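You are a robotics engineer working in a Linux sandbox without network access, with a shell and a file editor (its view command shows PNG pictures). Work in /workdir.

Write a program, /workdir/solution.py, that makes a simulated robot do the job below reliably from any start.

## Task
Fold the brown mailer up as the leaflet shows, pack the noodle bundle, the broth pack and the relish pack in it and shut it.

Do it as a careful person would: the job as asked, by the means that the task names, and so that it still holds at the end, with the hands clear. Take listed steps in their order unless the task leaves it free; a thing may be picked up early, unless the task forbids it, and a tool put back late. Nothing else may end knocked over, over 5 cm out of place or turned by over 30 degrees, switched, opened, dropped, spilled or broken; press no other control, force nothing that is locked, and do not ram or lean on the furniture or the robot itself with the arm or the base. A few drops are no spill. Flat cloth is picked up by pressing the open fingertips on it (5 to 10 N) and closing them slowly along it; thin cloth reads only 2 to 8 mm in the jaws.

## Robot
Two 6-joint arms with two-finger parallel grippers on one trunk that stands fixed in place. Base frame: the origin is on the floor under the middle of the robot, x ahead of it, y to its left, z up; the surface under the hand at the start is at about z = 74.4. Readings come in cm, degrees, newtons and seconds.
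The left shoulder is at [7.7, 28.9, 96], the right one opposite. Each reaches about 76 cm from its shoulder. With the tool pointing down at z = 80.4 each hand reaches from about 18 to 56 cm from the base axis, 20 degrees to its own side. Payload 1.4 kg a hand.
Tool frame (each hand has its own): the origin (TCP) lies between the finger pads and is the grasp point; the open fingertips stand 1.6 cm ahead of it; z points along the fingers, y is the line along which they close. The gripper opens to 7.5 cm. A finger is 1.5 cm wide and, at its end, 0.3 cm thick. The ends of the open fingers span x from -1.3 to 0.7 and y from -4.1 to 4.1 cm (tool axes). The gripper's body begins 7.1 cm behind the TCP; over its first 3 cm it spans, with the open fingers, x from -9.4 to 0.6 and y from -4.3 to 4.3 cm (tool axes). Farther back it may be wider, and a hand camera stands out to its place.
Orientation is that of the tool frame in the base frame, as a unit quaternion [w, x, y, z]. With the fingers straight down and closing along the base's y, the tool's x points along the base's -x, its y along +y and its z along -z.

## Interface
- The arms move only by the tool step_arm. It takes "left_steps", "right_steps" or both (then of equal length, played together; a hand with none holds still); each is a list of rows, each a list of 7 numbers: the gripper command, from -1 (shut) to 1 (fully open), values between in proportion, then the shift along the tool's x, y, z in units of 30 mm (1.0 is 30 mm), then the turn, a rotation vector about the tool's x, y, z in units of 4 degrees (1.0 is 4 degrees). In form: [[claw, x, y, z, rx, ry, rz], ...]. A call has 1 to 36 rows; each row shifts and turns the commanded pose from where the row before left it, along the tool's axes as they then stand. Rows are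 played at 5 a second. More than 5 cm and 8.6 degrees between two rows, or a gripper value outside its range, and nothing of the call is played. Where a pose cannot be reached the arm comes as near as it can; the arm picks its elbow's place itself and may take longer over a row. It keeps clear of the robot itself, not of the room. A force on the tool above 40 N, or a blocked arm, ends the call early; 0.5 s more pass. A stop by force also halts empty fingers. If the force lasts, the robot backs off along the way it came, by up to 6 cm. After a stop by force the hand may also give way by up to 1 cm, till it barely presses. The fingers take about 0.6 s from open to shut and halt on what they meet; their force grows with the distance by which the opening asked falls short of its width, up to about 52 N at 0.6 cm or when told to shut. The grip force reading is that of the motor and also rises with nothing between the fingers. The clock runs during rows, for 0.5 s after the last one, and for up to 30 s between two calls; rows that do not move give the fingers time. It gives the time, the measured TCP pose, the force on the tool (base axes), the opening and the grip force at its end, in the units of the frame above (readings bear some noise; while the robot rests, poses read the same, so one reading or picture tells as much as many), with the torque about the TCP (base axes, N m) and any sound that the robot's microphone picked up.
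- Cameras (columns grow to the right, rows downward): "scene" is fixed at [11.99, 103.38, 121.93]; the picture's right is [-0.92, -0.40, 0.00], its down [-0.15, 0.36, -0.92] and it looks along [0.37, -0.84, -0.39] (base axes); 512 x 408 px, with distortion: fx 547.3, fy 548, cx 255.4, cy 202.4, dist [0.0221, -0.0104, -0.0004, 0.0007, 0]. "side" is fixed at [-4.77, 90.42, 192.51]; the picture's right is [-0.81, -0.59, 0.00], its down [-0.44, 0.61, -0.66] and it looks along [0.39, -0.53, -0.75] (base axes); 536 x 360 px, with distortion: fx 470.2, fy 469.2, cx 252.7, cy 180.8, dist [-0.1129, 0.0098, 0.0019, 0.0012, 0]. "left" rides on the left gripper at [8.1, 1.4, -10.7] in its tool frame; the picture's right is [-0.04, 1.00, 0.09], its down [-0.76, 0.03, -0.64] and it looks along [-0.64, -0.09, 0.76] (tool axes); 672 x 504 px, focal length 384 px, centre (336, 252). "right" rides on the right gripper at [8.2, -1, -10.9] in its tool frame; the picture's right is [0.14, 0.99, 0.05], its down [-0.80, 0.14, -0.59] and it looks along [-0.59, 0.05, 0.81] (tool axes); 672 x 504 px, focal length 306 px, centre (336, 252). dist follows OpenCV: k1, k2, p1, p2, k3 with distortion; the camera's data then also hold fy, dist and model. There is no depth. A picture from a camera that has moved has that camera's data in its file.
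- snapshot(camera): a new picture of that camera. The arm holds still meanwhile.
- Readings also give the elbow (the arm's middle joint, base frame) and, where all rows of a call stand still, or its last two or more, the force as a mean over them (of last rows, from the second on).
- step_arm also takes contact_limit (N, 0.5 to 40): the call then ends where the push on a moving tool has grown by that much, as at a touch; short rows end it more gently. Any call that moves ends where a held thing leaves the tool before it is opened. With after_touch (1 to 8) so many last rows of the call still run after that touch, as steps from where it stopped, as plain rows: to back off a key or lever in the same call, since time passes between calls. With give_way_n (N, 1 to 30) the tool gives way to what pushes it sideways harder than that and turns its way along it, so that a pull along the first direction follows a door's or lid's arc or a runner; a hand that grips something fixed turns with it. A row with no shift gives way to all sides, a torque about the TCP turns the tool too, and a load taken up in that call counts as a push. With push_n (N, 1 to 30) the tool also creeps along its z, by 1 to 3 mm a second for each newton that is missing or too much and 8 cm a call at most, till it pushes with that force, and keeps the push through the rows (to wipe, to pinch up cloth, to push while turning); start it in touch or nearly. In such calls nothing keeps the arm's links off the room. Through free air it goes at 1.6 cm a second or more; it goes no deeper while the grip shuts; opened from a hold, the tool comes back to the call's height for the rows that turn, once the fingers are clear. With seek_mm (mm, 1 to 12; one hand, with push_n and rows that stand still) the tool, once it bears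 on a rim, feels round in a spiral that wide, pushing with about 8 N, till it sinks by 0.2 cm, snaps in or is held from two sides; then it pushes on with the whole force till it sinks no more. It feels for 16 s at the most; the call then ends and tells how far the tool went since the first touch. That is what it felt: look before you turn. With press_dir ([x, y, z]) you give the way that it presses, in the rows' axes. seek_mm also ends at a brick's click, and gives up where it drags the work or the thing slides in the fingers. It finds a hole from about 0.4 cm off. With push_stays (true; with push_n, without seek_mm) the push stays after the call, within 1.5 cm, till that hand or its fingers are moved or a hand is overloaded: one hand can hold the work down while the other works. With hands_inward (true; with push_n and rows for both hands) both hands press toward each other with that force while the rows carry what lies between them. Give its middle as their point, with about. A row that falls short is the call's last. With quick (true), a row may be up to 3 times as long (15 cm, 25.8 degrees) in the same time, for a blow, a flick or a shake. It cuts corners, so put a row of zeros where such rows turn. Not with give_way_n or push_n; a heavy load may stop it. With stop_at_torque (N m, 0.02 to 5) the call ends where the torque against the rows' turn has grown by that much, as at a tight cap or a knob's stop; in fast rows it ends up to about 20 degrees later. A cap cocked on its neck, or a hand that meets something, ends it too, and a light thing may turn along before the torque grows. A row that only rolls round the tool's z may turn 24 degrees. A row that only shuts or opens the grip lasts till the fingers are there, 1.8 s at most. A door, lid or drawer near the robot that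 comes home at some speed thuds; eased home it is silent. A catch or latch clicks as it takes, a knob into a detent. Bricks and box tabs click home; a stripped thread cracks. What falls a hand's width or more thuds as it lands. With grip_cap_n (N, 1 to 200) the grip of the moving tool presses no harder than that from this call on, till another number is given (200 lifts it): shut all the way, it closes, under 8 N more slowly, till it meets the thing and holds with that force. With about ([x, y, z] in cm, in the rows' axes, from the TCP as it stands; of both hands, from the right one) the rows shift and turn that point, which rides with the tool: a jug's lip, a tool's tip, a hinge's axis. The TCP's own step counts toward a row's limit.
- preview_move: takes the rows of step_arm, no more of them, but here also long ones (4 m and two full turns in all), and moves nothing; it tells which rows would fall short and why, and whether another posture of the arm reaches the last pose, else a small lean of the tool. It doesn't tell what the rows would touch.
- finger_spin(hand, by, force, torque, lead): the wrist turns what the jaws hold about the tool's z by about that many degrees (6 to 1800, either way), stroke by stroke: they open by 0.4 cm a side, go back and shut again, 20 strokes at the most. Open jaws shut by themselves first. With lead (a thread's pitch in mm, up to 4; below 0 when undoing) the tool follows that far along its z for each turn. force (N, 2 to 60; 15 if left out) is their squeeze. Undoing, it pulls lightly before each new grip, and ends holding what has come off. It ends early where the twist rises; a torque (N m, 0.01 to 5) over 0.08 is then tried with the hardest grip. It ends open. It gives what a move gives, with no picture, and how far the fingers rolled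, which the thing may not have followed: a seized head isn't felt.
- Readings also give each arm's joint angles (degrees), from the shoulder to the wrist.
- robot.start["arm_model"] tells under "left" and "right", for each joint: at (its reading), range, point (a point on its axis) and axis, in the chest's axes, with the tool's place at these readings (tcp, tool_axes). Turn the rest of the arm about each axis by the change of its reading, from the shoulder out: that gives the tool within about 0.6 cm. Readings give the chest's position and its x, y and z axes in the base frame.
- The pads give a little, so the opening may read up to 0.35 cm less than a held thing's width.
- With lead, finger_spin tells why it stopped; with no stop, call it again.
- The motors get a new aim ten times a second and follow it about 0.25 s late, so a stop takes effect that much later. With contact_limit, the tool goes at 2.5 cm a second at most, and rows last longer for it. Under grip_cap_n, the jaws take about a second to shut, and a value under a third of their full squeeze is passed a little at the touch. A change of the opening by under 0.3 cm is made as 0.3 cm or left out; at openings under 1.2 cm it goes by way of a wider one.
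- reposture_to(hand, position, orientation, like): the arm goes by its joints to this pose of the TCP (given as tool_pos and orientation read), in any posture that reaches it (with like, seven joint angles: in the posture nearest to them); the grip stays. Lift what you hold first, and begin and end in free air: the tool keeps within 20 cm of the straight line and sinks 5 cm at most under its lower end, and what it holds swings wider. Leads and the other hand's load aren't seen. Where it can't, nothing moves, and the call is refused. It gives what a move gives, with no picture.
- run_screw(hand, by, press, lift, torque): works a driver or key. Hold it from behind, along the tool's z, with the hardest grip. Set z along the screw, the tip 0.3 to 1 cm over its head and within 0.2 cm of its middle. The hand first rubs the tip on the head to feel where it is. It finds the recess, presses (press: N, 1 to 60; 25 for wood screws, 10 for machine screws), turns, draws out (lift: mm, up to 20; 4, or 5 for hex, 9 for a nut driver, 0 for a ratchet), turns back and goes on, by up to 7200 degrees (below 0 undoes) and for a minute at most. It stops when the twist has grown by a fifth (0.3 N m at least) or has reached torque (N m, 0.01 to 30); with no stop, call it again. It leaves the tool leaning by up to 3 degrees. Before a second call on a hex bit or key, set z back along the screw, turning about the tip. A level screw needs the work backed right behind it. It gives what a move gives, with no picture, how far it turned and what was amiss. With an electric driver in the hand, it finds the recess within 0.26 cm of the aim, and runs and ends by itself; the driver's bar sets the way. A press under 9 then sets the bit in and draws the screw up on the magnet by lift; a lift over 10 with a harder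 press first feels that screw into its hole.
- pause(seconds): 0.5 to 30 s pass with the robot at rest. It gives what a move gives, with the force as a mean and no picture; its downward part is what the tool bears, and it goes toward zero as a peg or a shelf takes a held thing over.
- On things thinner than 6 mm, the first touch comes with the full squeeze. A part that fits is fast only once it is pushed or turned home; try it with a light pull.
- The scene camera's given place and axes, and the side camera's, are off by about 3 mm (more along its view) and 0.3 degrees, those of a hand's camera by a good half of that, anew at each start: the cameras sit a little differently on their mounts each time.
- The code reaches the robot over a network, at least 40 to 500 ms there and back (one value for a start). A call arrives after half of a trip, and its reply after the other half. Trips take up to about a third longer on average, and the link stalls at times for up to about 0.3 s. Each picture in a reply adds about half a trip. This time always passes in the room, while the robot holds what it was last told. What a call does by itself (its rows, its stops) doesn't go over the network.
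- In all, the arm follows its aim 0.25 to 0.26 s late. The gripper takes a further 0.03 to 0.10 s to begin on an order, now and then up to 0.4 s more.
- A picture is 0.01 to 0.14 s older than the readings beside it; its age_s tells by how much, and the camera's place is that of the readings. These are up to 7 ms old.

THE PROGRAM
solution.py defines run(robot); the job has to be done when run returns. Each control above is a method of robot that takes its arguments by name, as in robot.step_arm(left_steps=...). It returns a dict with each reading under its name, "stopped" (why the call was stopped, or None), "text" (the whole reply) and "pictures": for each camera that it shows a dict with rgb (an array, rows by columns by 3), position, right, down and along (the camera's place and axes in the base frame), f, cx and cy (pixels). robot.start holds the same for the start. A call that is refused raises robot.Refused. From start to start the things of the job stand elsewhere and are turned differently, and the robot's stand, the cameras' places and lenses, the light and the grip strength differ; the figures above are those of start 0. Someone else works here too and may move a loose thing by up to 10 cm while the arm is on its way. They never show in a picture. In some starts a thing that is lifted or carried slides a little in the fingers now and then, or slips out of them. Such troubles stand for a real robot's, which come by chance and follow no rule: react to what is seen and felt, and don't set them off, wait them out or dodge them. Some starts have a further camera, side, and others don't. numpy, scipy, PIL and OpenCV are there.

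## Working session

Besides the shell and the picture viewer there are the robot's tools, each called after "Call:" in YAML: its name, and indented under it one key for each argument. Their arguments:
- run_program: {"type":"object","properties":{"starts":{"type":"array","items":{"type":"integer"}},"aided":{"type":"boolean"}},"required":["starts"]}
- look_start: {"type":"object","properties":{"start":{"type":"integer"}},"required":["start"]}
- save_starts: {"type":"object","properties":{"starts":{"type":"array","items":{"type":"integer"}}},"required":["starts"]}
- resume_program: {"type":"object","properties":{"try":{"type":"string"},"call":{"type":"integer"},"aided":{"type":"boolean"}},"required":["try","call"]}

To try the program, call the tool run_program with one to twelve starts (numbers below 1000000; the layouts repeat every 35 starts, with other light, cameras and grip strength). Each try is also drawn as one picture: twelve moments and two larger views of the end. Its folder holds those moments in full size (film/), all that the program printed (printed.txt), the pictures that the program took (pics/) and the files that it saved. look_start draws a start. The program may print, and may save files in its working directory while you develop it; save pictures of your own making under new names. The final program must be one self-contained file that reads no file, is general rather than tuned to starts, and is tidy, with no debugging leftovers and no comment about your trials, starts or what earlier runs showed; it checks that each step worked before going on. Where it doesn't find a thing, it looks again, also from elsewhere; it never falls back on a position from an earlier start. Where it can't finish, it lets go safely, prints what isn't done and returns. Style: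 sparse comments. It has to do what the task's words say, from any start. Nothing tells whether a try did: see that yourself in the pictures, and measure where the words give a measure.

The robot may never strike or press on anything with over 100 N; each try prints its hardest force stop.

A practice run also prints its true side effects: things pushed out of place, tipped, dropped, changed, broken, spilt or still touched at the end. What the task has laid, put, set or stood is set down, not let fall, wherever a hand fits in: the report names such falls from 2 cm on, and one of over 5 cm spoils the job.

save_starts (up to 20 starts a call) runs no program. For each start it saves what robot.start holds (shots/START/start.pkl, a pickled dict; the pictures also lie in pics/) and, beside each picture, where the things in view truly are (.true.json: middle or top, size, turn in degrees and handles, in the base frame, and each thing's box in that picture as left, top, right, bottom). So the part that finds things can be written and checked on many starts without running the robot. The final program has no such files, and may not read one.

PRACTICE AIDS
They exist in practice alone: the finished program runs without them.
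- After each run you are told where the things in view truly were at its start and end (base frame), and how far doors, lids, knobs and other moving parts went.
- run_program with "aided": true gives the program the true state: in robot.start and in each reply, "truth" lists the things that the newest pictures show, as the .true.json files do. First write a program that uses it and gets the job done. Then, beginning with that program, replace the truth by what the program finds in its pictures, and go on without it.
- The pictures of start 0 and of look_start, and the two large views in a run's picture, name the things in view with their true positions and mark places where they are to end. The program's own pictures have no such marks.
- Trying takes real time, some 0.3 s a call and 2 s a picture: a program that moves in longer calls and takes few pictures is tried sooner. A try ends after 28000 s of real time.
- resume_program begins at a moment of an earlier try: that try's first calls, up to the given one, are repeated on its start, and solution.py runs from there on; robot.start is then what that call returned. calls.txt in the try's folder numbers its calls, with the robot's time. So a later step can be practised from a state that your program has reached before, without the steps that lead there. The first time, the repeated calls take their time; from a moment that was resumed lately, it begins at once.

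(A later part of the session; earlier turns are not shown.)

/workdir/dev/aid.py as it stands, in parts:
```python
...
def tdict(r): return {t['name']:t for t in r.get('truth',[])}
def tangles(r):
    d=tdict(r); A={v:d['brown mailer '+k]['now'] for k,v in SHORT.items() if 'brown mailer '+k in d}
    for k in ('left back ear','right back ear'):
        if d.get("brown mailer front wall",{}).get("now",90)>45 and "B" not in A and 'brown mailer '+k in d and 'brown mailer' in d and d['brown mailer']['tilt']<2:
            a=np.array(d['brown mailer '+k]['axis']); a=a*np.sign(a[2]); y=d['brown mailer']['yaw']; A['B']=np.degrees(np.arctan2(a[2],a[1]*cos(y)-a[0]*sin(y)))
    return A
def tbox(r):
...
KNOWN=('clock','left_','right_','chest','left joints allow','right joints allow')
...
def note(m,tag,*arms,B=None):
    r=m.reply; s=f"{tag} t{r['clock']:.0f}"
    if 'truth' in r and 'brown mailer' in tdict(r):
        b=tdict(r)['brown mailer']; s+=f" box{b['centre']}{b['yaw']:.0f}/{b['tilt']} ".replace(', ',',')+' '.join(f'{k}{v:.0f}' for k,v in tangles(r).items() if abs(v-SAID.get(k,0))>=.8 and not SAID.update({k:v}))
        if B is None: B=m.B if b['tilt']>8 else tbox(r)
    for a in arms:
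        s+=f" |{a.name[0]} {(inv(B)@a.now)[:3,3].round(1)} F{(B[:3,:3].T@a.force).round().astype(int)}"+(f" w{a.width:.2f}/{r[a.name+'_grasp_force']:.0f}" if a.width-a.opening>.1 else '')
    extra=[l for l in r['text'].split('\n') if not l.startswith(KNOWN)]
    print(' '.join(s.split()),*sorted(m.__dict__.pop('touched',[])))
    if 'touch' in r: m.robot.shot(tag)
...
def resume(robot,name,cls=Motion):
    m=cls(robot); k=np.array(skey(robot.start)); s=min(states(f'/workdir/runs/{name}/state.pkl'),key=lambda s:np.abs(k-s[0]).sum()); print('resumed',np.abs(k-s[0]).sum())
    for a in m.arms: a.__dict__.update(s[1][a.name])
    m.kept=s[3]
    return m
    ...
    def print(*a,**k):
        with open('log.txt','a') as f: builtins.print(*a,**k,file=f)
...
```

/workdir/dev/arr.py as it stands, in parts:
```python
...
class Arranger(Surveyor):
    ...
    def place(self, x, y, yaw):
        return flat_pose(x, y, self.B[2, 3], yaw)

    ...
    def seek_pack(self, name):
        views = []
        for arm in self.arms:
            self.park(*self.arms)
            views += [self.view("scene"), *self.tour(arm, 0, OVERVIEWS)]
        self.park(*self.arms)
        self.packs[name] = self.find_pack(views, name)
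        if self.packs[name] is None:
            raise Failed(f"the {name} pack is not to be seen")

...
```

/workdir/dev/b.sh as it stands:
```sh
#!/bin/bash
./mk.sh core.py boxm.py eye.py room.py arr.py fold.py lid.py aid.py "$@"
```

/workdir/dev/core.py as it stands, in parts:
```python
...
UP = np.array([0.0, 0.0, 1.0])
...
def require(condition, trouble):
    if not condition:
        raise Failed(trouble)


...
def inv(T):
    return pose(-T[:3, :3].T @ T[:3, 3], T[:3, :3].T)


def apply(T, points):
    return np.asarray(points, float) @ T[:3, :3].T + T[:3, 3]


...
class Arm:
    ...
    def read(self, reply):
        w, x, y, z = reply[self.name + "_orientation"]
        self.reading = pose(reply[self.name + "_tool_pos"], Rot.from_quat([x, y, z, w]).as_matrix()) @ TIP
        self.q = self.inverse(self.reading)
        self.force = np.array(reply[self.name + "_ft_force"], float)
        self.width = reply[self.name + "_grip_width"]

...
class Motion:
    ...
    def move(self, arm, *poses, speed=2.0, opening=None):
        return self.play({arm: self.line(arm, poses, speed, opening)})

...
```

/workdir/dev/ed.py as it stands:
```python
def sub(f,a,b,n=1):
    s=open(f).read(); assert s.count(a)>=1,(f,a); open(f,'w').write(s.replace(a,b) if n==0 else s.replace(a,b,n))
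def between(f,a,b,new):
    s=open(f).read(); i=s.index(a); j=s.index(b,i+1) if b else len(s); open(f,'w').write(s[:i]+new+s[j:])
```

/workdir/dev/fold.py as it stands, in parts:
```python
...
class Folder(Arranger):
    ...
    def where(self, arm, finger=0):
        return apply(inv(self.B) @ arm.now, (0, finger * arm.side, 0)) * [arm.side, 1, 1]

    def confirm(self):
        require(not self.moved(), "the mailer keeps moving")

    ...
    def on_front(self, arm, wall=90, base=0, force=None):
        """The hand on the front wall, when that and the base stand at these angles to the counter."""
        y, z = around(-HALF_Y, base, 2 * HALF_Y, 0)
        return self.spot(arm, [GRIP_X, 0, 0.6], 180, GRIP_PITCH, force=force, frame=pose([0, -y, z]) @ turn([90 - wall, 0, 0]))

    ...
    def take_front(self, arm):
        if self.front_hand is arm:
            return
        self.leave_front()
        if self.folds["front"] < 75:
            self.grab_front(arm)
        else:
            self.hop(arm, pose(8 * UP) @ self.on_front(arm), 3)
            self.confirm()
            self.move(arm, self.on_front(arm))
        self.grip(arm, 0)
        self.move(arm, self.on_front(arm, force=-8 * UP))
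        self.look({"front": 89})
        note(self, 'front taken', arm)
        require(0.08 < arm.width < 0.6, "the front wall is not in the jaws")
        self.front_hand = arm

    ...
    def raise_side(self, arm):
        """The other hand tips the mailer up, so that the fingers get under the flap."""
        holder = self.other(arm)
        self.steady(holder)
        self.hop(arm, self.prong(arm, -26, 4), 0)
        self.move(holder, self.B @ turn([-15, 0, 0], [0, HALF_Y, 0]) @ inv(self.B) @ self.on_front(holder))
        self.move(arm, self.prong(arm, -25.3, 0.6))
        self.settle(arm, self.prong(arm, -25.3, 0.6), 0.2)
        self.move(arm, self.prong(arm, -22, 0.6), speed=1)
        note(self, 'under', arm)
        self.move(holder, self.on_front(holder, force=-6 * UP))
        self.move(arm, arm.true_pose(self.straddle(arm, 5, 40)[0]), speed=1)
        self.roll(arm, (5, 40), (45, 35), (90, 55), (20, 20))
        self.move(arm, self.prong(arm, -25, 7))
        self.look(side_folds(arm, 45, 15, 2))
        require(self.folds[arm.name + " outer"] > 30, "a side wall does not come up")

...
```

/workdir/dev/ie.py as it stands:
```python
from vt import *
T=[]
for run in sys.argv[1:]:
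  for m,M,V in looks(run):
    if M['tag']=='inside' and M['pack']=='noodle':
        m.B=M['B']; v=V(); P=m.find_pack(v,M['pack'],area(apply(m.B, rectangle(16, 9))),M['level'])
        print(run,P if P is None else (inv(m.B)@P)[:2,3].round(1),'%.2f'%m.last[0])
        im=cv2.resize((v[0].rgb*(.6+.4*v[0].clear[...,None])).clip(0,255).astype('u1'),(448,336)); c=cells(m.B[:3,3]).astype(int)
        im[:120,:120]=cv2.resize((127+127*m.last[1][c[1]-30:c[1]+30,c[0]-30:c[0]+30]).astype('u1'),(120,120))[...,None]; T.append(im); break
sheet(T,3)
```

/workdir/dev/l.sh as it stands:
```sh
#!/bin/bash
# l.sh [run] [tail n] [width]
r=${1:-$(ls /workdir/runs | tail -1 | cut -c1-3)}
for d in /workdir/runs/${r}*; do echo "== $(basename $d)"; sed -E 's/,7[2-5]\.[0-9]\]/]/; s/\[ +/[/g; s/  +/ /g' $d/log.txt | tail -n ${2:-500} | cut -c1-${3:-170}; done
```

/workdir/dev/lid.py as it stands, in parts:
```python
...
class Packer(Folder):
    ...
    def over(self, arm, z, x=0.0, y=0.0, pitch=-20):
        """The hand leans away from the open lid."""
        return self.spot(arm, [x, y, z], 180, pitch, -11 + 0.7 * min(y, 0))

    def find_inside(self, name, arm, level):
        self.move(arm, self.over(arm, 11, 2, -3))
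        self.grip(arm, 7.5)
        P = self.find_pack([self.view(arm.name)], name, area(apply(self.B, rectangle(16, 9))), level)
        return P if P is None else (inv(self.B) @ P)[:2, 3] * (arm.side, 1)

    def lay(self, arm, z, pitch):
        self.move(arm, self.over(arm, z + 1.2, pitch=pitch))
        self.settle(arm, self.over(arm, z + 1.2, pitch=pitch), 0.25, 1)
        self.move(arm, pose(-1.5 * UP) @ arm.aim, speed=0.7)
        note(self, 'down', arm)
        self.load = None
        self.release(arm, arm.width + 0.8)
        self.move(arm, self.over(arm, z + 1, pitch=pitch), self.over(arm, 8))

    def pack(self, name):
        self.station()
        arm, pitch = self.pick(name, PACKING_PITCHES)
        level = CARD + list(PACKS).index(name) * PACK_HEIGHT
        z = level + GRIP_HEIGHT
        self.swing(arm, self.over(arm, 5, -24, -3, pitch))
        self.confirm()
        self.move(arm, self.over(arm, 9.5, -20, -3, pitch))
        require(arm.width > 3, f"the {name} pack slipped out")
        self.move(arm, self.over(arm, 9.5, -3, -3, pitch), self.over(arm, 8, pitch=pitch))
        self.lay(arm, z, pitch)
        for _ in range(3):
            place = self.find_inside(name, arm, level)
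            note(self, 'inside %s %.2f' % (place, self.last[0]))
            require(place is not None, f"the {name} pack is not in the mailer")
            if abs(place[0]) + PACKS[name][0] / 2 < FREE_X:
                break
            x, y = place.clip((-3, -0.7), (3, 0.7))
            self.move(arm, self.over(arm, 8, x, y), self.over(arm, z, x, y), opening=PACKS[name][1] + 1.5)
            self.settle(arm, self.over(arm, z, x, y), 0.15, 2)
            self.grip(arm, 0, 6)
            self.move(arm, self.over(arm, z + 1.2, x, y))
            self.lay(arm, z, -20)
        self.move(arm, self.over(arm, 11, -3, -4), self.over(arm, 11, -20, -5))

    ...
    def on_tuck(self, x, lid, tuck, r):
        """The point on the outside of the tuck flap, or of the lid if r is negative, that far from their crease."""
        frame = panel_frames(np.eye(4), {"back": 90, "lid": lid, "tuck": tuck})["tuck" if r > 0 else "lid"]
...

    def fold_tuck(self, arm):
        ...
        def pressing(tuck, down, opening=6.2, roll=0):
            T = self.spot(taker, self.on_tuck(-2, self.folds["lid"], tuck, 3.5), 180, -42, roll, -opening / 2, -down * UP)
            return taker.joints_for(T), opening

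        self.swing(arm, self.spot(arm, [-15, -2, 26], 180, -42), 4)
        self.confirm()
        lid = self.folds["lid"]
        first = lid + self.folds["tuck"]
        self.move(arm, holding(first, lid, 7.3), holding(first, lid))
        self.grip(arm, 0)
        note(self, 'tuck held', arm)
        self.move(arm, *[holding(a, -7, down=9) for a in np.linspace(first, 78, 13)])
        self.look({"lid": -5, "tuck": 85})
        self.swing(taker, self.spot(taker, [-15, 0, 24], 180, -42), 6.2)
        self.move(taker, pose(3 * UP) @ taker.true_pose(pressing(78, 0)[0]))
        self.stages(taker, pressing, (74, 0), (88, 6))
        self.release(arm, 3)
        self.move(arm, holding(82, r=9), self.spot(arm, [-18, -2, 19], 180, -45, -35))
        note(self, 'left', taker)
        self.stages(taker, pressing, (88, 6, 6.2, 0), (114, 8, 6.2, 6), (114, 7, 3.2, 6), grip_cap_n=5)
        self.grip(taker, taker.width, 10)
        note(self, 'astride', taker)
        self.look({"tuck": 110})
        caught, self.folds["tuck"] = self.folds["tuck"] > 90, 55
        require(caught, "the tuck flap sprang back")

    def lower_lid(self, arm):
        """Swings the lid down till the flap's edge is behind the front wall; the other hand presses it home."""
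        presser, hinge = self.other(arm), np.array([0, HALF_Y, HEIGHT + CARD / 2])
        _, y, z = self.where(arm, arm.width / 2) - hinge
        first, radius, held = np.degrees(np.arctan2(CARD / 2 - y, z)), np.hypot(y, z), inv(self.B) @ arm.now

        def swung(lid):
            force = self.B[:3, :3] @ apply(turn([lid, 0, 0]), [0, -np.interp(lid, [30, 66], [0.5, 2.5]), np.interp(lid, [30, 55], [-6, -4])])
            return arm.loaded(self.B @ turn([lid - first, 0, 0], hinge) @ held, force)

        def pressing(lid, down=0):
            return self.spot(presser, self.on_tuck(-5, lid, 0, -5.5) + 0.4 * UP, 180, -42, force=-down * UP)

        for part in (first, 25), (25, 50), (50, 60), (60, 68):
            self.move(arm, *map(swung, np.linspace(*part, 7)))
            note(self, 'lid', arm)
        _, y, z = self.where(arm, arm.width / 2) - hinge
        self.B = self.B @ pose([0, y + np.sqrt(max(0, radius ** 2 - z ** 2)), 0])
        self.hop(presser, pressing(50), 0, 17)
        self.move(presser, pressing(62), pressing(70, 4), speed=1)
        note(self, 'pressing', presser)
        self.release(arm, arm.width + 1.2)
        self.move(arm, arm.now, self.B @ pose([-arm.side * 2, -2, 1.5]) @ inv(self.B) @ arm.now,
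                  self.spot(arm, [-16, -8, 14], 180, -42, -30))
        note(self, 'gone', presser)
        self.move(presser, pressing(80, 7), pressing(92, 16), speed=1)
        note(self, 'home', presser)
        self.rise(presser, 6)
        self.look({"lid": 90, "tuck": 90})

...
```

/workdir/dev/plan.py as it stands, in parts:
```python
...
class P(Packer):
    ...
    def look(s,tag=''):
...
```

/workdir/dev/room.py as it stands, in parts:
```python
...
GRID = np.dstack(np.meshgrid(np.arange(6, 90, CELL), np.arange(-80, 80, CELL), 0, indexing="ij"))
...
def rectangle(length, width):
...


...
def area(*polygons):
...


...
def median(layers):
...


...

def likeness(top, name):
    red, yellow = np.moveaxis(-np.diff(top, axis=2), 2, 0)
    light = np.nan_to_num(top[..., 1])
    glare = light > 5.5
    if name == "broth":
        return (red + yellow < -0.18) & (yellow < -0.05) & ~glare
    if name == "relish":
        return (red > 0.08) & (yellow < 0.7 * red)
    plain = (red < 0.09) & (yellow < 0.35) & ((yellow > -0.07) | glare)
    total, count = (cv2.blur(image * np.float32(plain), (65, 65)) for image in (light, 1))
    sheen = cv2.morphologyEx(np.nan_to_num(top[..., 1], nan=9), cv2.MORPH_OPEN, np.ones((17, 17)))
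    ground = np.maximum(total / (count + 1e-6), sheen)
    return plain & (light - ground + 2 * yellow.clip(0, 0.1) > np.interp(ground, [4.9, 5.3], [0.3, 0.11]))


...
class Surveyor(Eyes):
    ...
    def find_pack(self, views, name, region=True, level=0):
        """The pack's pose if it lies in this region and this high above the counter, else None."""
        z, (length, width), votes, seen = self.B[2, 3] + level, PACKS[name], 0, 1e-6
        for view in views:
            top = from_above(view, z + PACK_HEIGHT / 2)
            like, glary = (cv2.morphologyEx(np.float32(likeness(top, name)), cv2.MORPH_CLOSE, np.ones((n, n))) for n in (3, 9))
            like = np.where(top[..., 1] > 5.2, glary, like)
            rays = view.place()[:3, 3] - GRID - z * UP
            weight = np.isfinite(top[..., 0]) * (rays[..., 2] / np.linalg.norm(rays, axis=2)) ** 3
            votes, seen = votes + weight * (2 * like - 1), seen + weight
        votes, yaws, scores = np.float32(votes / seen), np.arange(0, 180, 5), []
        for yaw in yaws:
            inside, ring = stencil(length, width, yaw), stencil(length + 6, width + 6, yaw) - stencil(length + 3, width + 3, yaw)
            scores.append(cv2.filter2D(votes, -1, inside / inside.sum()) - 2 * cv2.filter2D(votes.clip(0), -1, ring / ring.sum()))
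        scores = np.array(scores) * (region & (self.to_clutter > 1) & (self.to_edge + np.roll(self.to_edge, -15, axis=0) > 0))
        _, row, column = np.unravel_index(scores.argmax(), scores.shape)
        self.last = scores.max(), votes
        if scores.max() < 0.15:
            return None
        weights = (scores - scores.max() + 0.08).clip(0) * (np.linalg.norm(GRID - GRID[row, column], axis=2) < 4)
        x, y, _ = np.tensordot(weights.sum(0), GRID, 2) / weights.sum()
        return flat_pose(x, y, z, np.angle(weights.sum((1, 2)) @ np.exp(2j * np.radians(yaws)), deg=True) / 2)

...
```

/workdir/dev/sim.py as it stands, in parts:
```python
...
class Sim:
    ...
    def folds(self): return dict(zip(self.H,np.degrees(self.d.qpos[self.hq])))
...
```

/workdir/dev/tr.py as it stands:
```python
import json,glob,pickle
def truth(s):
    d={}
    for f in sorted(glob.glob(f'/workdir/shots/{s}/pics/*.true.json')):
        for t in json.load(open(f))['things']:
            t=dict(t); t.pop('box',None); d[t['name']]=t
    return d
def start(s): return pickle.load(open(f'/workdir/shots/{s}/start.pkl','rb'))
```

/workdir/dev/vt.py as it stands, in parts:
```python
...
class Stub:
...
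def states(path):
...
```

```bash
cd /workdir/dev && cat > wh.py <<'EOF'
# wh.py run t0 t1 : tips in the true box frame per call
from vt import *
run=sys.argv[1]; m=Packer(Stub(start(0))); t,K,C=next(states(f'/workdir/runs/{run}/kept.pkl'))
for k,A,r,_ in states(f'/workdir/runs/{run}/state.pkl'):
    if float(sys.argv[2])<=r['clock']<=float(sys.argv[3]):
        for a in m.arms: a.errors[:]=A[a.name]['errors']; a.read(r)
        B=K['off']@tbox(r); F=tangles(r)
        print('%.0f'%r['clock'],tdict(r)['brown mailer']['tilt'],*[f'{k}{F[k]:.0f}' for k in sys.argv[4:] if k in F],*[f"{a.name[0]}{(inv(B)@a.now)[:3,3].round(1)} F{(B[:3,:3].T@a.force).round().astype(int)} w{a.width:.1f}" for a in m.arms])
EOF
./py wh.py 057_start3 1129 1158 B lid tuck; ./py wh.py 057_start32 862 877 B lid tuck;  ./py wh.py 056_start3 1072 1076 B lid tuck
```

```text
1129 0 B90 lid1 tuck1 l[-17.    5.6  11.3] F[ 1 -1  0] w5.0 r[ 6.1  5.6 21.6] F[0 1 0] w0.2
1133 4 lid-2 tuck85 l[-17.    5.5  11. ] F[ 0 -1  0] w5.0 r[ 6.1  4.  17.6] F[ 1 -1  9] w0.2
1138 4 lid-2 tuck85 l[-16.9   5.5  11. ] F[0 0 0] w5.0 r[ 6.1  4.  17.6] F[1 0 8] w0.2
1140 3 B89 lid-2 tuck85 l[-14.5   0.4  23.2] F[-1  2 -1] w6.2 r[ 6.1  4.1 17.6] F[1 0 8] w0.2
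1142 3 B89 lid-2 tuck85 l[-1.7  5.4 21.6] F[-2 -4  0] w6.2 r[ 6.1  4.  17.7] F[0 0 8] w0.2
1145 2 B89 lid-4 tuck87 l[-1.7  5.6 19.1] F[-2  2 10] w6.3 r[ 6.1  4.  17.7] F[1 1 6] w0.2
1147 1 B89 lid-5 tuck87 l[-1.8  5.5 19.1] F[-2  1 11] w6.3 r[ 6.2  4.1 18.3] F[1 0 0] w0.2
1148 0 B89 lid-3 tuck99 l[-1.8  5.  17.7] F[ 0 -1  4] w6.3 r[ 6.2  4.1 18. ] F[0 0 0] w3.0
1151 0 B89 lid-2 tuck101 l[-1.9  4.9 17.6] F[ 1 -2  4] w6.3 r[18.5 -1.4 18.8] F[-1  1  0] w3.0
1154 0 B89 lid8 tuck115 l[-2.1  3.5 14.8] F[ 0 -6  7] w6.3 r[18.6 -1.4 18.8] F[-1 -1  0] w3.0
1157 0 B91 lid15 tuck115 l[-2.   1.8 14.6] F[-1 -5  4] w4.5 r[18.7 -1.9 18.8] F[-1 -1  0] w3.0
862 0 B90 lid-2 tuck1 l[-16.7   5.6  11.2] F[ 0 -1 -1] w5.0 r[ 5.8  6.1 21.4] F[ 0 -1  1] w0.2
866 4 lid-1 tuck83 l[-16.7   5.6  10.7] F[ 0 -1  0] w5.0 r[ 6.   4.  17.6] F[-1 -1 10] w0.2
869 3 lid-1 tuck84 l[-16.6   5.5  10.9] F[1 1 0] w5.0 r[ 5.9  3.9 17.7] F[ 0 -1  8] w0.2
871 3 B89 lid-2 tuck84 l[-14.2  -0.2  23.4] F[-1 -2 -1] w6.2 r[ 5.9  3.9 17.7] F[1 0 9] w0.2
873 3 B89 lid-2 tuck84 l[-1.7  9.4 22. ] F[-1 -4 -3] w6.2 r[ 5.9  3.9 17.7] F[-1 -1  8] w0.2
876 2 B89 lid-3 tuck84 l[-1.9  9.4 18.5] F[0 1 6] w6.2 r[ 5.9  3.9 17.8] F[0 0 8] w0.2
1074 4 lid-2 tuck85 l[-17.    5.7  10.9] F[ 1 -1  0] w5.0 r[ 5.9  4.  17.7] F[0 0 9] w0.2
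```

```bash
cd /workdir/dev && python3 - <<'EOF'
from ed import *
sub('fold.py','''        self.move(holder, self.on_front(holder, force=-6 * UP))
''','''        self.move(holder, self.on_front(holder), self.on_front(holder, force=-6 * UP), speed=0.7)
''')
sub('fold.py','self.move(arm, self.on_front(arm, force=-8 * UP))','self.move(arm, self.on_front(arm, force=-8 * UP), speed=0.8)',0)
sub('lid.py','self.folds["lid"], tuck, 3.5)','-6, tuck, 3.5)')
sub('lid.py','''        self.look({"lid": -5, "tuck": 85})
''','')
between('lid.py','''        self.look({"tuck": 110})''','''    def lower_lid''','''        self.folds["tuck"], sunk = 55, self.on_tuck(0, 0, 0, 0)[2] - self.where(taker, -taker.width / 2)[2]
        require(0.7 < sunk < 2.7 or taker.width > 4, "the tuck flap is not between the fingers")

''')
sub('lid.py','''        self.confirm()
        lid = self.folds["lid"]
''','''        self.confirm()
        lid = np.clip(self.folds["lid"], -2, 15)
''')
sub('lid.py','self.move(arm, self.over(arm, 11, 2, -3))','self.move(arm, self.over(arm, 13, -1.5, -3, -14))')
sub('lid.py','''        note(self, 'down', arm)
        self.load = None
''','''        note(self, 'down', arm)
        self.load, held = None, arm.width > 3
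''')
sub('lid.py','''self.over(arm, z + 1, pitch=pitch), self.over(arm, 8))
''','''self.over(arm, z + 1, pitch=pitch), self.over(arm, 8))
        return held
''')
sub('lid.py','''        self.lay(arm, z, pitch)
''','''        laid = self.lay(arm, z, pitch)
''')
sub('lid.py','''            require(place is not None, f"the {name} pack is not in the mailer")
            if abs(place[0])''','''            require(laid or place is not None, f"the {name} pack is not in the mailer")
            if place is None or abs(place[0])''')
sub('room.py','''def likeness(top, name):
''','''def likeness(top, name, floor=None):
    """Where the colours fit this pack; floor marks the mailer's floor if that is what it lies on."""
''')
sub('room.py','''    plain = (red < 0.09)''','''    if floor is not None:
        return top[..., 2] > median(top[floor])[2] + 0.55
    plain = (red < 0.09)''')
sub('room.py','''            like, glary = (cv2.morphologyEx(np.float32(likeness(top, name)), cv2.MORPH_CLOSE, np.ones((n, n))) for n in (3, 9))
            like = np.where(top[..., 1] > 5.2, glary, like)''','''            like = np.float32(likeness(top, name, region if level else None))
            like, glary = (cv2.morphologyEx(like, cv2.MORPH_CLOSE, np.ones((n, n))) for n in (3, 9))
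            like = np.where(top[..., 1] > 5.2, glary, like)''')
sub('lid.py','rectangle(16, 9)','rectangle(19, 11)')
sub('arr.py','''        self.packs[name] = self.find_pack(views, name)
''','''        self.packs[name] = self.find_pack(views, name, ~area(apply(self.B, rectangle(23, 14))) & (GRID[..., 0] < 75))
''')
sub('aid.py',"if not l.startswith(KNOWN)]\n    self.touched|=","if not l.startswith(KNOWN+('stops so far',))]\n    self.touched|=")
EOF
./b.sh t3.py; sed -i 's/rectangle(16, 9)/rectangle(19,11)/' ie.py; ./py ie.py 057_start{1,18,23,28,32,3}; grep -n -E " (84[89]|85[0-4])\.[0-9]" ../runs/057_start32/calls.txt | cut -c1-100; printf "057_start32 057_start3\ndo(-1)\n" > cfg.txt
```

```text
057_start1 [0.2 0.2] 0.45
057_start18 [1.8 0. ] 0.66
057_start23 [-0.2 -0.2] 0.70
057_start28 [0.7 0.3] 0.70
057_start32 [-0.5  0.2] 0.43
057_start3 [ 1.5 -0. ] 0.48
637:637 849.3 s step_arm
638:638 850.4 s step_arm
639:639 852.6 s step_arm
640:640 852.7 s snapshot
641:641 853.0 s snapshot
642:642 853.3 s snapshot
643:643 854.0 s snapshot
644:644 854.3 s snapshot
645:645 854.6 s snapshot
```

Call:
resume_program:
  try: "057_start32"
  call: 639
  aided: true

```text
start 32: the program ran to its end; ended at 1122 s after 210 calls; force stops 0; side effects: none; picture: runs/058_start32/film.png
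truly, at the start (base frame, cm): brown mailer middle [30.6, -4.2, 73.5], turned -99.0 degrees; noodle bundle middle [41.6, 29.7, 74.2], turned 54.0 degrees; brown mailer inside top [31.0, -4.2, 73.7], turned -99.0 degrees; broth pack middle [18.7, -42.8, 74.2], turned -96.0 degrees; relish pack middle [32.3, -34.9, 74.2], turned 8.0 degrees; brown mailer front wall middle [21.7, -2.7, 73.5], turned to 0.0 degrees (shut 90.0, open 0.0); brown mailer left front ear middle [23.9, 9.8, 73.5], turned to -0.0 degrees (shut 90.0, open 0.0); brown mailer left outer wall middle [32.9, 9.2, 73.5], turned to -0.0 degrees (shut 90.0, open 0.0); brown mailer back wall middle [39.6, -5.6, 73.5], turned to -0.0 degrees (shut 90.0, open 0.0); brown mailer left wall top middle [33.4, 12.6, 73.5], turned to 0.0 degrees (shut 90.0, open 0.0); brown mailer left back ear middle [41.5, 6.8, 73.5], turned to 0.0 degrees (shut 90.0, open 0.0); brown mailer left inner wall middle [34.0, 16.0, 73.5], turned to 0.0 degrees (shut 90.0, open 0.0); brown mailer right front ear middle [19.8, -15.1, 73.5], turned to -0.0 degrees (shut 90.0, open 0.0); brown mailer right outer wall middle [28.4, -17.5, 73.5], turned to -0.0 degrees (shut 90.0, open 0.0); brown mailer right back ear middle [37.4, -18.1, 73.5], turned to 0.0 degrees (shut 90.0, open 0.0); brown mailer right inner wall middle [27.3, -24.3, 73.5], turned to 0.0 degrees (shut 90.0, open 0.0)
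truly, at the end (base frame, cm): brown mailer middle [42.6, 2.5, 73.5], turned -100.0 degrees; noodle bundle middle [43.9, 3.4, 74.5], turned -110.0 degrees; brown mailer inside top [43.0, 2.4, 73.7], turned -100.0 degrees; broth pack middle [43.5, 2.6, 76.0], turned 71.0 degrees; relish pack middle [43.7, 2.6, 77.6], turned 69.0 degrees; brown mailer left lid wing middle [44.9, 11.6, 83.5], turned to 86.9 degrees (shut 90.0, open 0.0); brown mailer left wall top middle [44.3, 12.4, 79.9], turned to 80.3 degrees (shut 90.0, open 0.0); brown mailer left front ear middle [41.1, 12.9, 76.6], turned to 89.5 degrees (shut 90.0, open 0.0); brown mailer left outer wall middle [44.4, 12.7, 76.7], turned to 89.6 degrees (shut 90.0, open 0.0); brown mailer right lid wing middle [42.0, -6.2, 83.6], turned to 103.0 degrees (shut 90.0, open 0.0); brown mailer right wall top middle [41.0, -7.4, 79.9], turned to 81.8 degrees (shut 90.0, open 0.0); brown mailer left inner wall middle [44.2, 12.0, 76.9], turned to 99.0 degrees (shut 90.0, open 0.0); brown mailer right outer wall middle [40.9, -7.7, 76.7], turned to 89.6 degrees (shut 90.0, open 0.0); brown mailer right front ear middle [37.7, -6.9, 76.6], turned to 89.5 degrees (shut 90.0, open 0.0); brown mailer tuck flap middle [40.8, 2.8, 91.9], turned to 0.9 degrees (shut 90.0, open 0.0); brown mailer right inner wall middle [41.0, -7.0, 76.8], turned to 97.5 degrees (shut 90.0, open 0.0)
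truly, parts that move: brown mailer front wall turns from 90 (shut) to 0 (open) degrees: 0 at the start, -23 to 144.1 on the way, 90 at the end; brown mailer left front ear turns from 90 (shut) to 0 (open) degrees: -0 at the start, -21.6 to 155.1 on the way, 89.5 at the end; brown mailer left outer wall turns from 90 (shut) to 0 (open) degrees: -0 at the start, -1 to 90.4 on the way, 89.6 at the end; brown mailer back wall turns from 90 (shut) to 0 (open) degrees: -0 at the start, -0 to 138.1 on the way, 91.2 at the end; brown mailer left wall top turns from 90 (shut) to 0 (open) degrees: 0 at the start, -0.3 to 99 on the way, 80.3 at the end; brown mailer left back ear turns from 90 (shut) to 0 (open) degrees: 0 at the start, 0 to 153.7 on the way, 89.5 at the end; brown mailer left inner wall turns from 90 (shut) to 0 (open) degrees: 0 at the start, -0.4 to 108.9 on the way, 99 at the end; brown mailer right front ear turns from 90 (shut) to 0 (open) degrees: -0 at the start, -21.6 to 154.1 on the way, 89.5 at the end
```

```bash
cd /workdir/dev; ./l.sh 058 40 140
```

```text
== 058_start32
stage t950 box[41.7,1.1]-91/0 lid-0 |l [-3.5 6.7 14.7] F[-2 -1 1]
stage t953 box[41.1,0.4]-86/0 B90 lid1 tuck-4 |l [-3.4 6. 14.7] F[-2 -2 3] w3.40/11
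astride t954 box[40.9,0.3]-85/0 tuck-3 |l [-3.4 6. 14.7] F[-2 3 4]
Trouble: the tuck flap is not between the fingers
*let_go e(-0.1,-0.0,-0) t971 box[40.9,0.3]-85/0
*station e(-0.1,-0.0,-0) t971 box[40.9,0.3]-85/0
*moved e(-0.2,-0.0,-0) t978 box[40.9,0.3]-85/0 lid0 tuck-1
*take_front e(0.2,0.0,-0) t984 box[41.2,0.3]-85/0
front taken t984 box[41.2,0.3]-85/0 |r [6.6 -6.3 1.1] F[1 -1 10] w0.20/58
*tow e(0.0,0.2,1) t987 box[41.5,1.0]-92/0
*station e(0.0,-0.0,0) t994 box[41.5,1.0]-92/0
*moved e(0.0,-0.0,0) t998 box[41.5,1.0]-92/0
tuck held t1004 box[41.5,1.0]-92/0 |r [6.6 2.3 19.7] F[0 0 1]
stage t1015 box[41.6,1.0]-92/2 B89 lid4 Rw120 |l [-2.7 6.2 16.5] F[0 0 1]
left t1020 box[41.6,0.9]-91/0 lid1 Rw103 |l [-2.7 6.2 16.7] F[-1 0 1]
stage t1023 box[41.6,0.8]-92/0 lid-1 |l [-3.4 6.9 14.9] F[-1 -1 2]
stage t1025 box[41.1,0.3]-87/0 B90 lid1 tuck-4 |l [-3.4 6. 14.7] F[0 5 3] w3.40/10
astride t1027 box[41.1,0.3]-87/0 tuck-2 |l [-3.5 5.7 14.7] F[0 4 4] w3.54/2
Trouble: the tuck flap is not between the fingers
 !! 1027 stopped in row 1 (left hand): the held thing left the tool; the commanded pose is now the measured one
*let_go e(-0.1,-0.1,0) t1043 box[41.0,0.2]-86/0
*station e(-0.1,-0.1,0) t1043 box[41.0,0.2]-86/0
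*moved e(-0.1,-0.0,0) t1050 box[41.0,0.2]-86/0 tuck-1
*take_front e(0.2,-0.0,0) t1056 box[41.2,0.2]-86/0
front taken t1056 box[41.2,0.2]-86/0 |r [6.6 -6.3 1.2] F[1 1 10] w0.20/58
*tow e(0.0,0.3,2) t1060 box[41.6,0.9]-92/0
*station e(0.0,-0.0,-0) t1067 box[41.6,0.9]-92/0
*moved e(-0.0,-0.0,0) t1070 box[41.6,0.9]-92/0
tuck held t1076 box[41.6,0.9]-92/0 |r [6.4 2.1 19.8] F[1 -1 1]
stage t1088 box[41.7,0.9]-92/3 B89 lid3 Rw121 |l [-2.7 6.2 16.4] F[1 3 4]
left t1093 box[41.6,0.9]-92/0 lid-1 Rw103 |l [-2.7 6.2 16.7] F[-1 1 2]
stage t1095 box[41.6,0.9]-92/0 lid-6 |l [-2.9 7.5 16.3] F[-2 -2 7]
stage t1098 box[41.6,0.9]-92/0 B90 lid3 |l [-3. 5.7 16.2] F[-1 2 7]
astride t1099 box[41.6,0.9]-92/0 |l [-3. 5.7 16.2] F[-1 1 6]
lid t1101 box[41.6,0.9]-92/0 B91 lid32 tuck5 |l [-4.1 0.1 13.8] F[0 -1 7]
lid t1103 box[41.9,0.6]-92/0 lid52 tuck2 |l [-4.6 -2.6 10.6] F[1 1 3]
lid t1105 box[41.9,0.5]-92/0 lid61 |l [-4.7 -3.1 9.4] F[-2 0 3]
Trouble: the left hand cannot reach [37.8 5.4 80.1] [46. 43. 158. -91. 94. -79.]
*let_go e(0.0,-0.1,1) t1122 box[42.6,2.5]-100/0 Lw87
GAVE UP shutting the lid
```

```bash
cd /workdir/dev && ./l.sh 058 400 140 | head -12; python3 - <<'EOF'
from vt import *
for r in '057_start32','058_start32','057_start3':
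    L=list(states(f'/workdir/runs/{r}/kept.pkl'))
    for t,K,C in L:
        if (r=='058_start32' and t<870) or (r=='057_start32' and 780<t<870) or (r=='057_start3' and 1030<t<1135): print(r,round(t),{k:round(K['folds'][k]) for k in ('back','lid','tuck','left wing','right wing')})
EOF
```

```text
== 058_start32
resumed 0.029999999999997584
-- shutting the lid
*station e(-0.1,0.0,-0) t853 box[41.2,1.9]-91/0 LFe90 LBe90 RBe90 Lo90 Lt80 Li99 Ro90 Rt82 Ri98 Lw103 Rw103 B90
*moved e(-0.2,-0.0,-0) t856 box[41.2,1.9]-91/0 F90
tuck held t861 box[41.2,1.9]-91/0 |r [14.6 6. 21.1] F[-1 1 0]
stage t870 box[41.2,1.9]-91/0 RFe90 |l [-3.1 5.9 16.2] F[1 0 1]
left t877 box[41.2,1.9]-91/0 |l [-3.1 5.9 16.2] F[0 -1 0]
stage t880 box[41.3,1.9]-92/0 lid-2 |l [-3.6 6.4 14.7] F[-2 -2 2]
stage t882 box[40.6,1.4]-87/0 lid1 tuck-4 |l [-3.4 6. 14.7] F[-2 -2 2] w3.40/10
astride t883 box[40.6,1.4]-87/0 |l [-3.4 6. 14.7] F[-1 1 1]
Trouble: the tuck flap is not between the fingers
057_start32 786 {'back': 89, 'lid': 3, 'tuck': 1, 'left wing': 0, 'right wing': 0}
057_start32 790 {'back': 89, 'lid': 3, 'tuck': 1, 'left wing': 0, 'right wing': 1}
057_start32 797 {'back': 89, 'lid': 2, 'tuck': 1, 'left wing': 0, 'right wing': 1}
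057_start32 803 {'back': 89, 'lid': 1, 'tuck': 1, 'left wing': 1, 'right wing': 1}
057_start32 824 {'back': 89, 'lid': 5, 'tuck': 1, 'left wing': 172, 'right wing': 13}
057_start32 847 {'back': 90, 'lid': 0, 'tuck': 1, 'left wing': 102, 'right wing': 169}
057_start32 853 {'back': 90, 'lid': -1, 'tuck': 1, 'left wing': 102, 'right wing': 100}
057_start32 853 {'back': 90, 'lid': -1, 'tuck': 1, 'left wing': 102, 'right wing': 100}
057_start32 858 {'back': 91, 'lid': -1, 'tuck': 1, 'left wing': 101, 'right wing': 100}
057_start32 866 {'back': 95, 'lid': -16, 'tuck': 89, 'left wing': 101, 'right wing': 100}
058_start32 853 {'back': 90, 'lid': -1, 'tuck': 1, 'left wing': 102, 'right wing': 100}
058_start32 853 {'back': 90, 'lid': -1, 'tuck': 1, 'left wing': 102, 'right wing': 100}
058_start32 856 {'back': 90, 'lid': -1, 'tuck': 1, 'left wing': 101, 'right wing': 100}
057_start3 1031 {'back': 90, 'lid': 0, 'tuck': 0, 'left wing': 1, 'right wing': -1}
057_start3 1035 {'back': 90, 'lid': 0, 'tuck': 1, 'left wing': 1, 'right wing': -1}
057_start3 1043 {'back': 90, 'lid': 0, 'tuck': 0, 'left wing': 1, 'right wing': -1}
057_start3 1051 {'back': 89, 'lid': 0, 'tuck': 1, 'left wing': 1, 'right wing': -1}
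057_start3 1080 {'back': 90, 'lid': 1, 'tuck': 0, 'left wing': 173, 'right wing': 2}
057_start3 1108 {'back': 89, 'lid': 1, 'tuck': 0, 'left wing': 105, 'right wing': 172}
057_start3 1115 {'back': 89, 'lid': 2, 'tuck': 0, 'left wing': 108, 'right wing': 102}
057_start3 1115 {'back': 89, 'lid': 2, 'tuck': 0, 'left wing': 108, 'right wing': 102}
057_start3 1123 {'back': 90, 'lid': 1, 'tuck': 0, 'left wing': 107, 'right wing': 102}
057_start3 1133 {'back': 88, 'lid': 2, 'tuck': 92, 'left wing': 107, 'right wing': 103}
```

```bash
cd /workdir/dev && python3 - <<'EOF'
from ed import *
sub('aid.py',"s=min(states(f'/workdir/runs/{name}/state.pkl'),key=lambda s:np.abs(k-s[0]).sum()); print('resumed',np.abs(k-s[0]).sum())","L=list(states(f'/workdir/runs/{name}/state.pkl')); s=L[min(len(L)-1,1+np.argmin([np.abs(k-s[0]).sum() for s in L]))]")
sub('lid.py','''        note(self, 'tuck held', arm)
''','''        note(self, 'tuck held', arm)
        require(arm.width > 0.08, "the tuck flap is not in the jaws")
''')
EOF
./b.sh t3.py; ./py wh.py 058_start32 860 862
```

```text
861 0 l[-16.7   5.6  11.2] F[0 0 0] w5.0 r[14.2  6.3 20.9] F[-1  1  0] w0.0
```

Call:
resume_program:
  try: "057_start32"
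  call: 639
  aided: true

```text
start 32: the program ran to its end; ended at 916 s after 41 calls; force stops 0; side effects: none; picture: runs/059_start32/film.png
truly, at the start (base frame, cm): brown mailer middle [30.6, -4.2, 73.5], turned -99.0 degrees; noodle bundle middle [41.6, 29.7, 74.2], turned 54.0 degrees; brown mailer inside top [31.0, -4.2, 73.7], turned -99.0 degrees; broth pack middle [18.7, -42.8, 74.2], turned -96.0 degrees; relish pack middle [32.3, -34.9, 74.2], turned 8.0 degrees; brown mailer front wall middle [21.7, -2.7, 73.5], turned to 0.0 degrees (shut 90.0, open 0.0); brown mailer left front ear middle [23.9, 9.8, 73.5], turned to -0.0 degrees (shut 90.0, open 0.0); brown mailer left outer wall middle [32.9, 9.2, 73.5], turned to -0.0 degrees (shut 90.0, open 0.0); brown mailer back wall middle [39.6, -5.6, 73.5], turned to -0.0 degrees (shut 90.0, open 0.0); brown mailer left wall top middle [33.4, 12.6, 73.5], turned to 0.0 degrees (shut 90.0, open 0.0); brown mailer left back ear middle [41.5, 6.8, 73.5], turned to 0.0 degrees (shut 90.0, open 0.0); brown mailer left inner wall middle [34.0, 16.0, 73.5], turned to 0.0 degrees (shut 90.0, open 0.0); brown mailer right front ear middle [19.8, -15.1, 73.5], turned to -0.0 degrees (shut 90.0, open 0.0); brown mailer right outer wall middle [28.4, -17.5, 73.5], turned to -0.0 degrees (shut 90.0, open 0.0); brown mailer right back ear middle [37.4, -18.1, 73.5], turned to 0.0 degrees (shut 90.0, open 0.0); brown mailer right inner wall middle [27.3, -24.3, 73.5], turned to 0.0 degrees (shut 90.0, open 0.0)
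truly, at the end (base frame, cm): brown mailer middle [41.7, 1.9, 73.5], turned -92.0 degrees; noodle bundle middle [41.7, 2.4, 74.5], turned -93.0 degrees; brown mailer inside top [42.1, 1.9, 73.7], turned -92.0 degrees; broth pack middle [41.4, 1.4, 76.0], turned 87.0 degrees; relish pack middle [41.5, 1.4, 77.6], turned 86.0 degrees; brown mailer left wall top middle [42.0, 11.9, 79.9], turned to 80.2 degrees (shut 90.0, open 0.0); brown mailer left outer wall middle [42.1, 12.3, 76.7], turned to 89.6 degrees (shut 90.0, open 0.0); brown mailer left inner wall middle [42.0, 11.6, 76.9], turned to 99.0 degrees (shut 90.0, open 0.0); brown mailer right wall top middle [41.4, -8.1, 79.9], turned to 81.7 degrees (shut 90.0, open 0.0); brown mailer left lid wing middle [42.1, 10.6, 77.3], turned to 103.3 degrees (shut 90.0, open 0.0); brown mailer right outer wall middle [41.4, -8.4, 76.7], turned to 89.6 degrees (shut 90.0, open 0.0); brown mailer right inner wall middle [41.4, -7.7, 76.8], turned to 97.6 degrees (shut 90.0, open 0.0); brown mailer lid middle [41.7, 1.9, 79.6], turned to 91.1 degrees (shut 90.0, open 0.0); brown mailer front wall middle [35.8, 2.1, 76.7], turned to 89.2 degrees (shut 90.0, open 0.0); brown mailer tuck flap middle [36.1, 2.1, 76.6], turned to 88.5 degrees (shut 90.0, open 0.0); brown mailer back wall middle [47.6, 1.7, 76.7], turned to 91.2 degrees (shut 90.0, open 0.0)
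truly, parts that move: brown mailer front wall turns from 90 (shut) to 0 (open) degrees: 0 at the start, 0 to 89.8 on the way, 89.2 at the end; brown mailer left front ear turns from 90 (shut) to 0 (open) degrees: -0 at the start, -0 to 89.5 on the way, 89.5 at the end; brown mailer left outer wall turns from 90 (shut) to 0 (open) degrees: -0 at the start, -0 to 89.6 on the way, 89.6 at the end; brown mailer back wall turns from 90 (shut) to 0 (open) degrees: -0 at the start, -0 to 91.2 on the way, 91.2 at the end; brown mailer left wall top turns from 90 (shut) to 0 (open) degrees: 0 at the start, 0 to 80.2 on the way, 80.2 at the end; brown mailer left back ear turns from 90 (shut) to 0 (open) degrees: 0 at the start, 0 to 0 on the way, 0 at the end; brown mailer left inner wall turns from 90 (shut) to 0 (open) degrees: 0 at the start, 0 to 99 on the way, 99 at the end; brown mailer right front ear turns from 90 (shut) to 0 (open) degrees: -0 at the start, -0 to 89.5 on the way, 89.5 at the end
```

```bash
cd /workdir/dev; ./l.sh 059 400 140 | head -22
```

```text
== 059_start32
-- shutting the lid
*station e(-0.0,0.0,-0) t853 box[41.2,1.9]-91/0 LFe90 RFe90 Lo90 Lt80 Li99 Ro90 Rt82 Ri98 Lw103 Rw103
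*moved e(-0.1,-0.0,0) t856 box[41.2,1.9]-91/0 F90 B90
tuck held t860 box[41.3,2.0]-92/0 lid-2 tuck2 |r [6.4 6. 21.1] F[0 0 1] w0.20/58
stage t870 box[41.3,1.9]-91/0 B89 lid-3 tuck84 |l [-2.2 6.5 19.1] F[-2 -3 8]
left t876 box[41.3,1.9]-91/0 lid-1 tuck89 Rw103 |l [-2.1 5.9 18.7] F[0 -1 4]
stage t879 box[41.3,1.9]-91/0 lid8 tuck115 |l [-2.4 4.3 15.8] F[-1 -7 6]
stage t881 box[41.3,1.9]-91/0 B90 |l [-2.4 2.9 16. ] F[1 0 7] w3.84/4
astride t882 box[41.3,1.9]-91/0 |l [-2.4 2.9 16. ] F[0 -1 7]
lid t884 box[41.3,1.9]-91/0 B91 lid25 |l [-2.5 -0.2 14.5] F[0 -1 7]
lid t886 box[41.5,1.9]-91/0 lid50 |l [-2.5 -3.1 11.4] F[2 -1 4]
lid t888 box[41.5,1.9]-91/0 lid60 tuck114 |l [-2.6 -3.9 9.9] F[1 -1 4]
lid t890 box[41.7,2.0]-91/0 lid70 tuck112 |l [-2.6 -4.4 8.3] F[1 -1 2]
pressing t896 box[41.8,2.0]-92/0 lid72 tuck110 |r [5.9 -0.7 9. ] F[2 0 4]
gone t901 box[41.8,2.0]-92/0 F89 tuck102 |r [5.9 -0.7 9. ] F[1 0 3]
home t904 box[41.7,1.9]-92/0 lid91 tuck88 |r [6.3 -1.2 6.5] F[3 -1 20]
*lower_lid e(-0.0,-0.1,-0) t906 box[41.7,1.9]-92/0
*shut e(0.2,-0.0,0) t915 box[41.7,1.9]-92/0
DONE
```

```bash
cd /workdir/dev && sed -i 's/0.7 < sunk < 2.7/0.7 < sunk < 3/' lid.py && ./b.sh t3.py && printf -- "-\ndo(1)\n" > cfg.txt; df -h /workdir | tail -1; du -sh ../runs
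```

```text
/dev/vda        252G  4.7G   77G   6% /
3.1G	../runs
```

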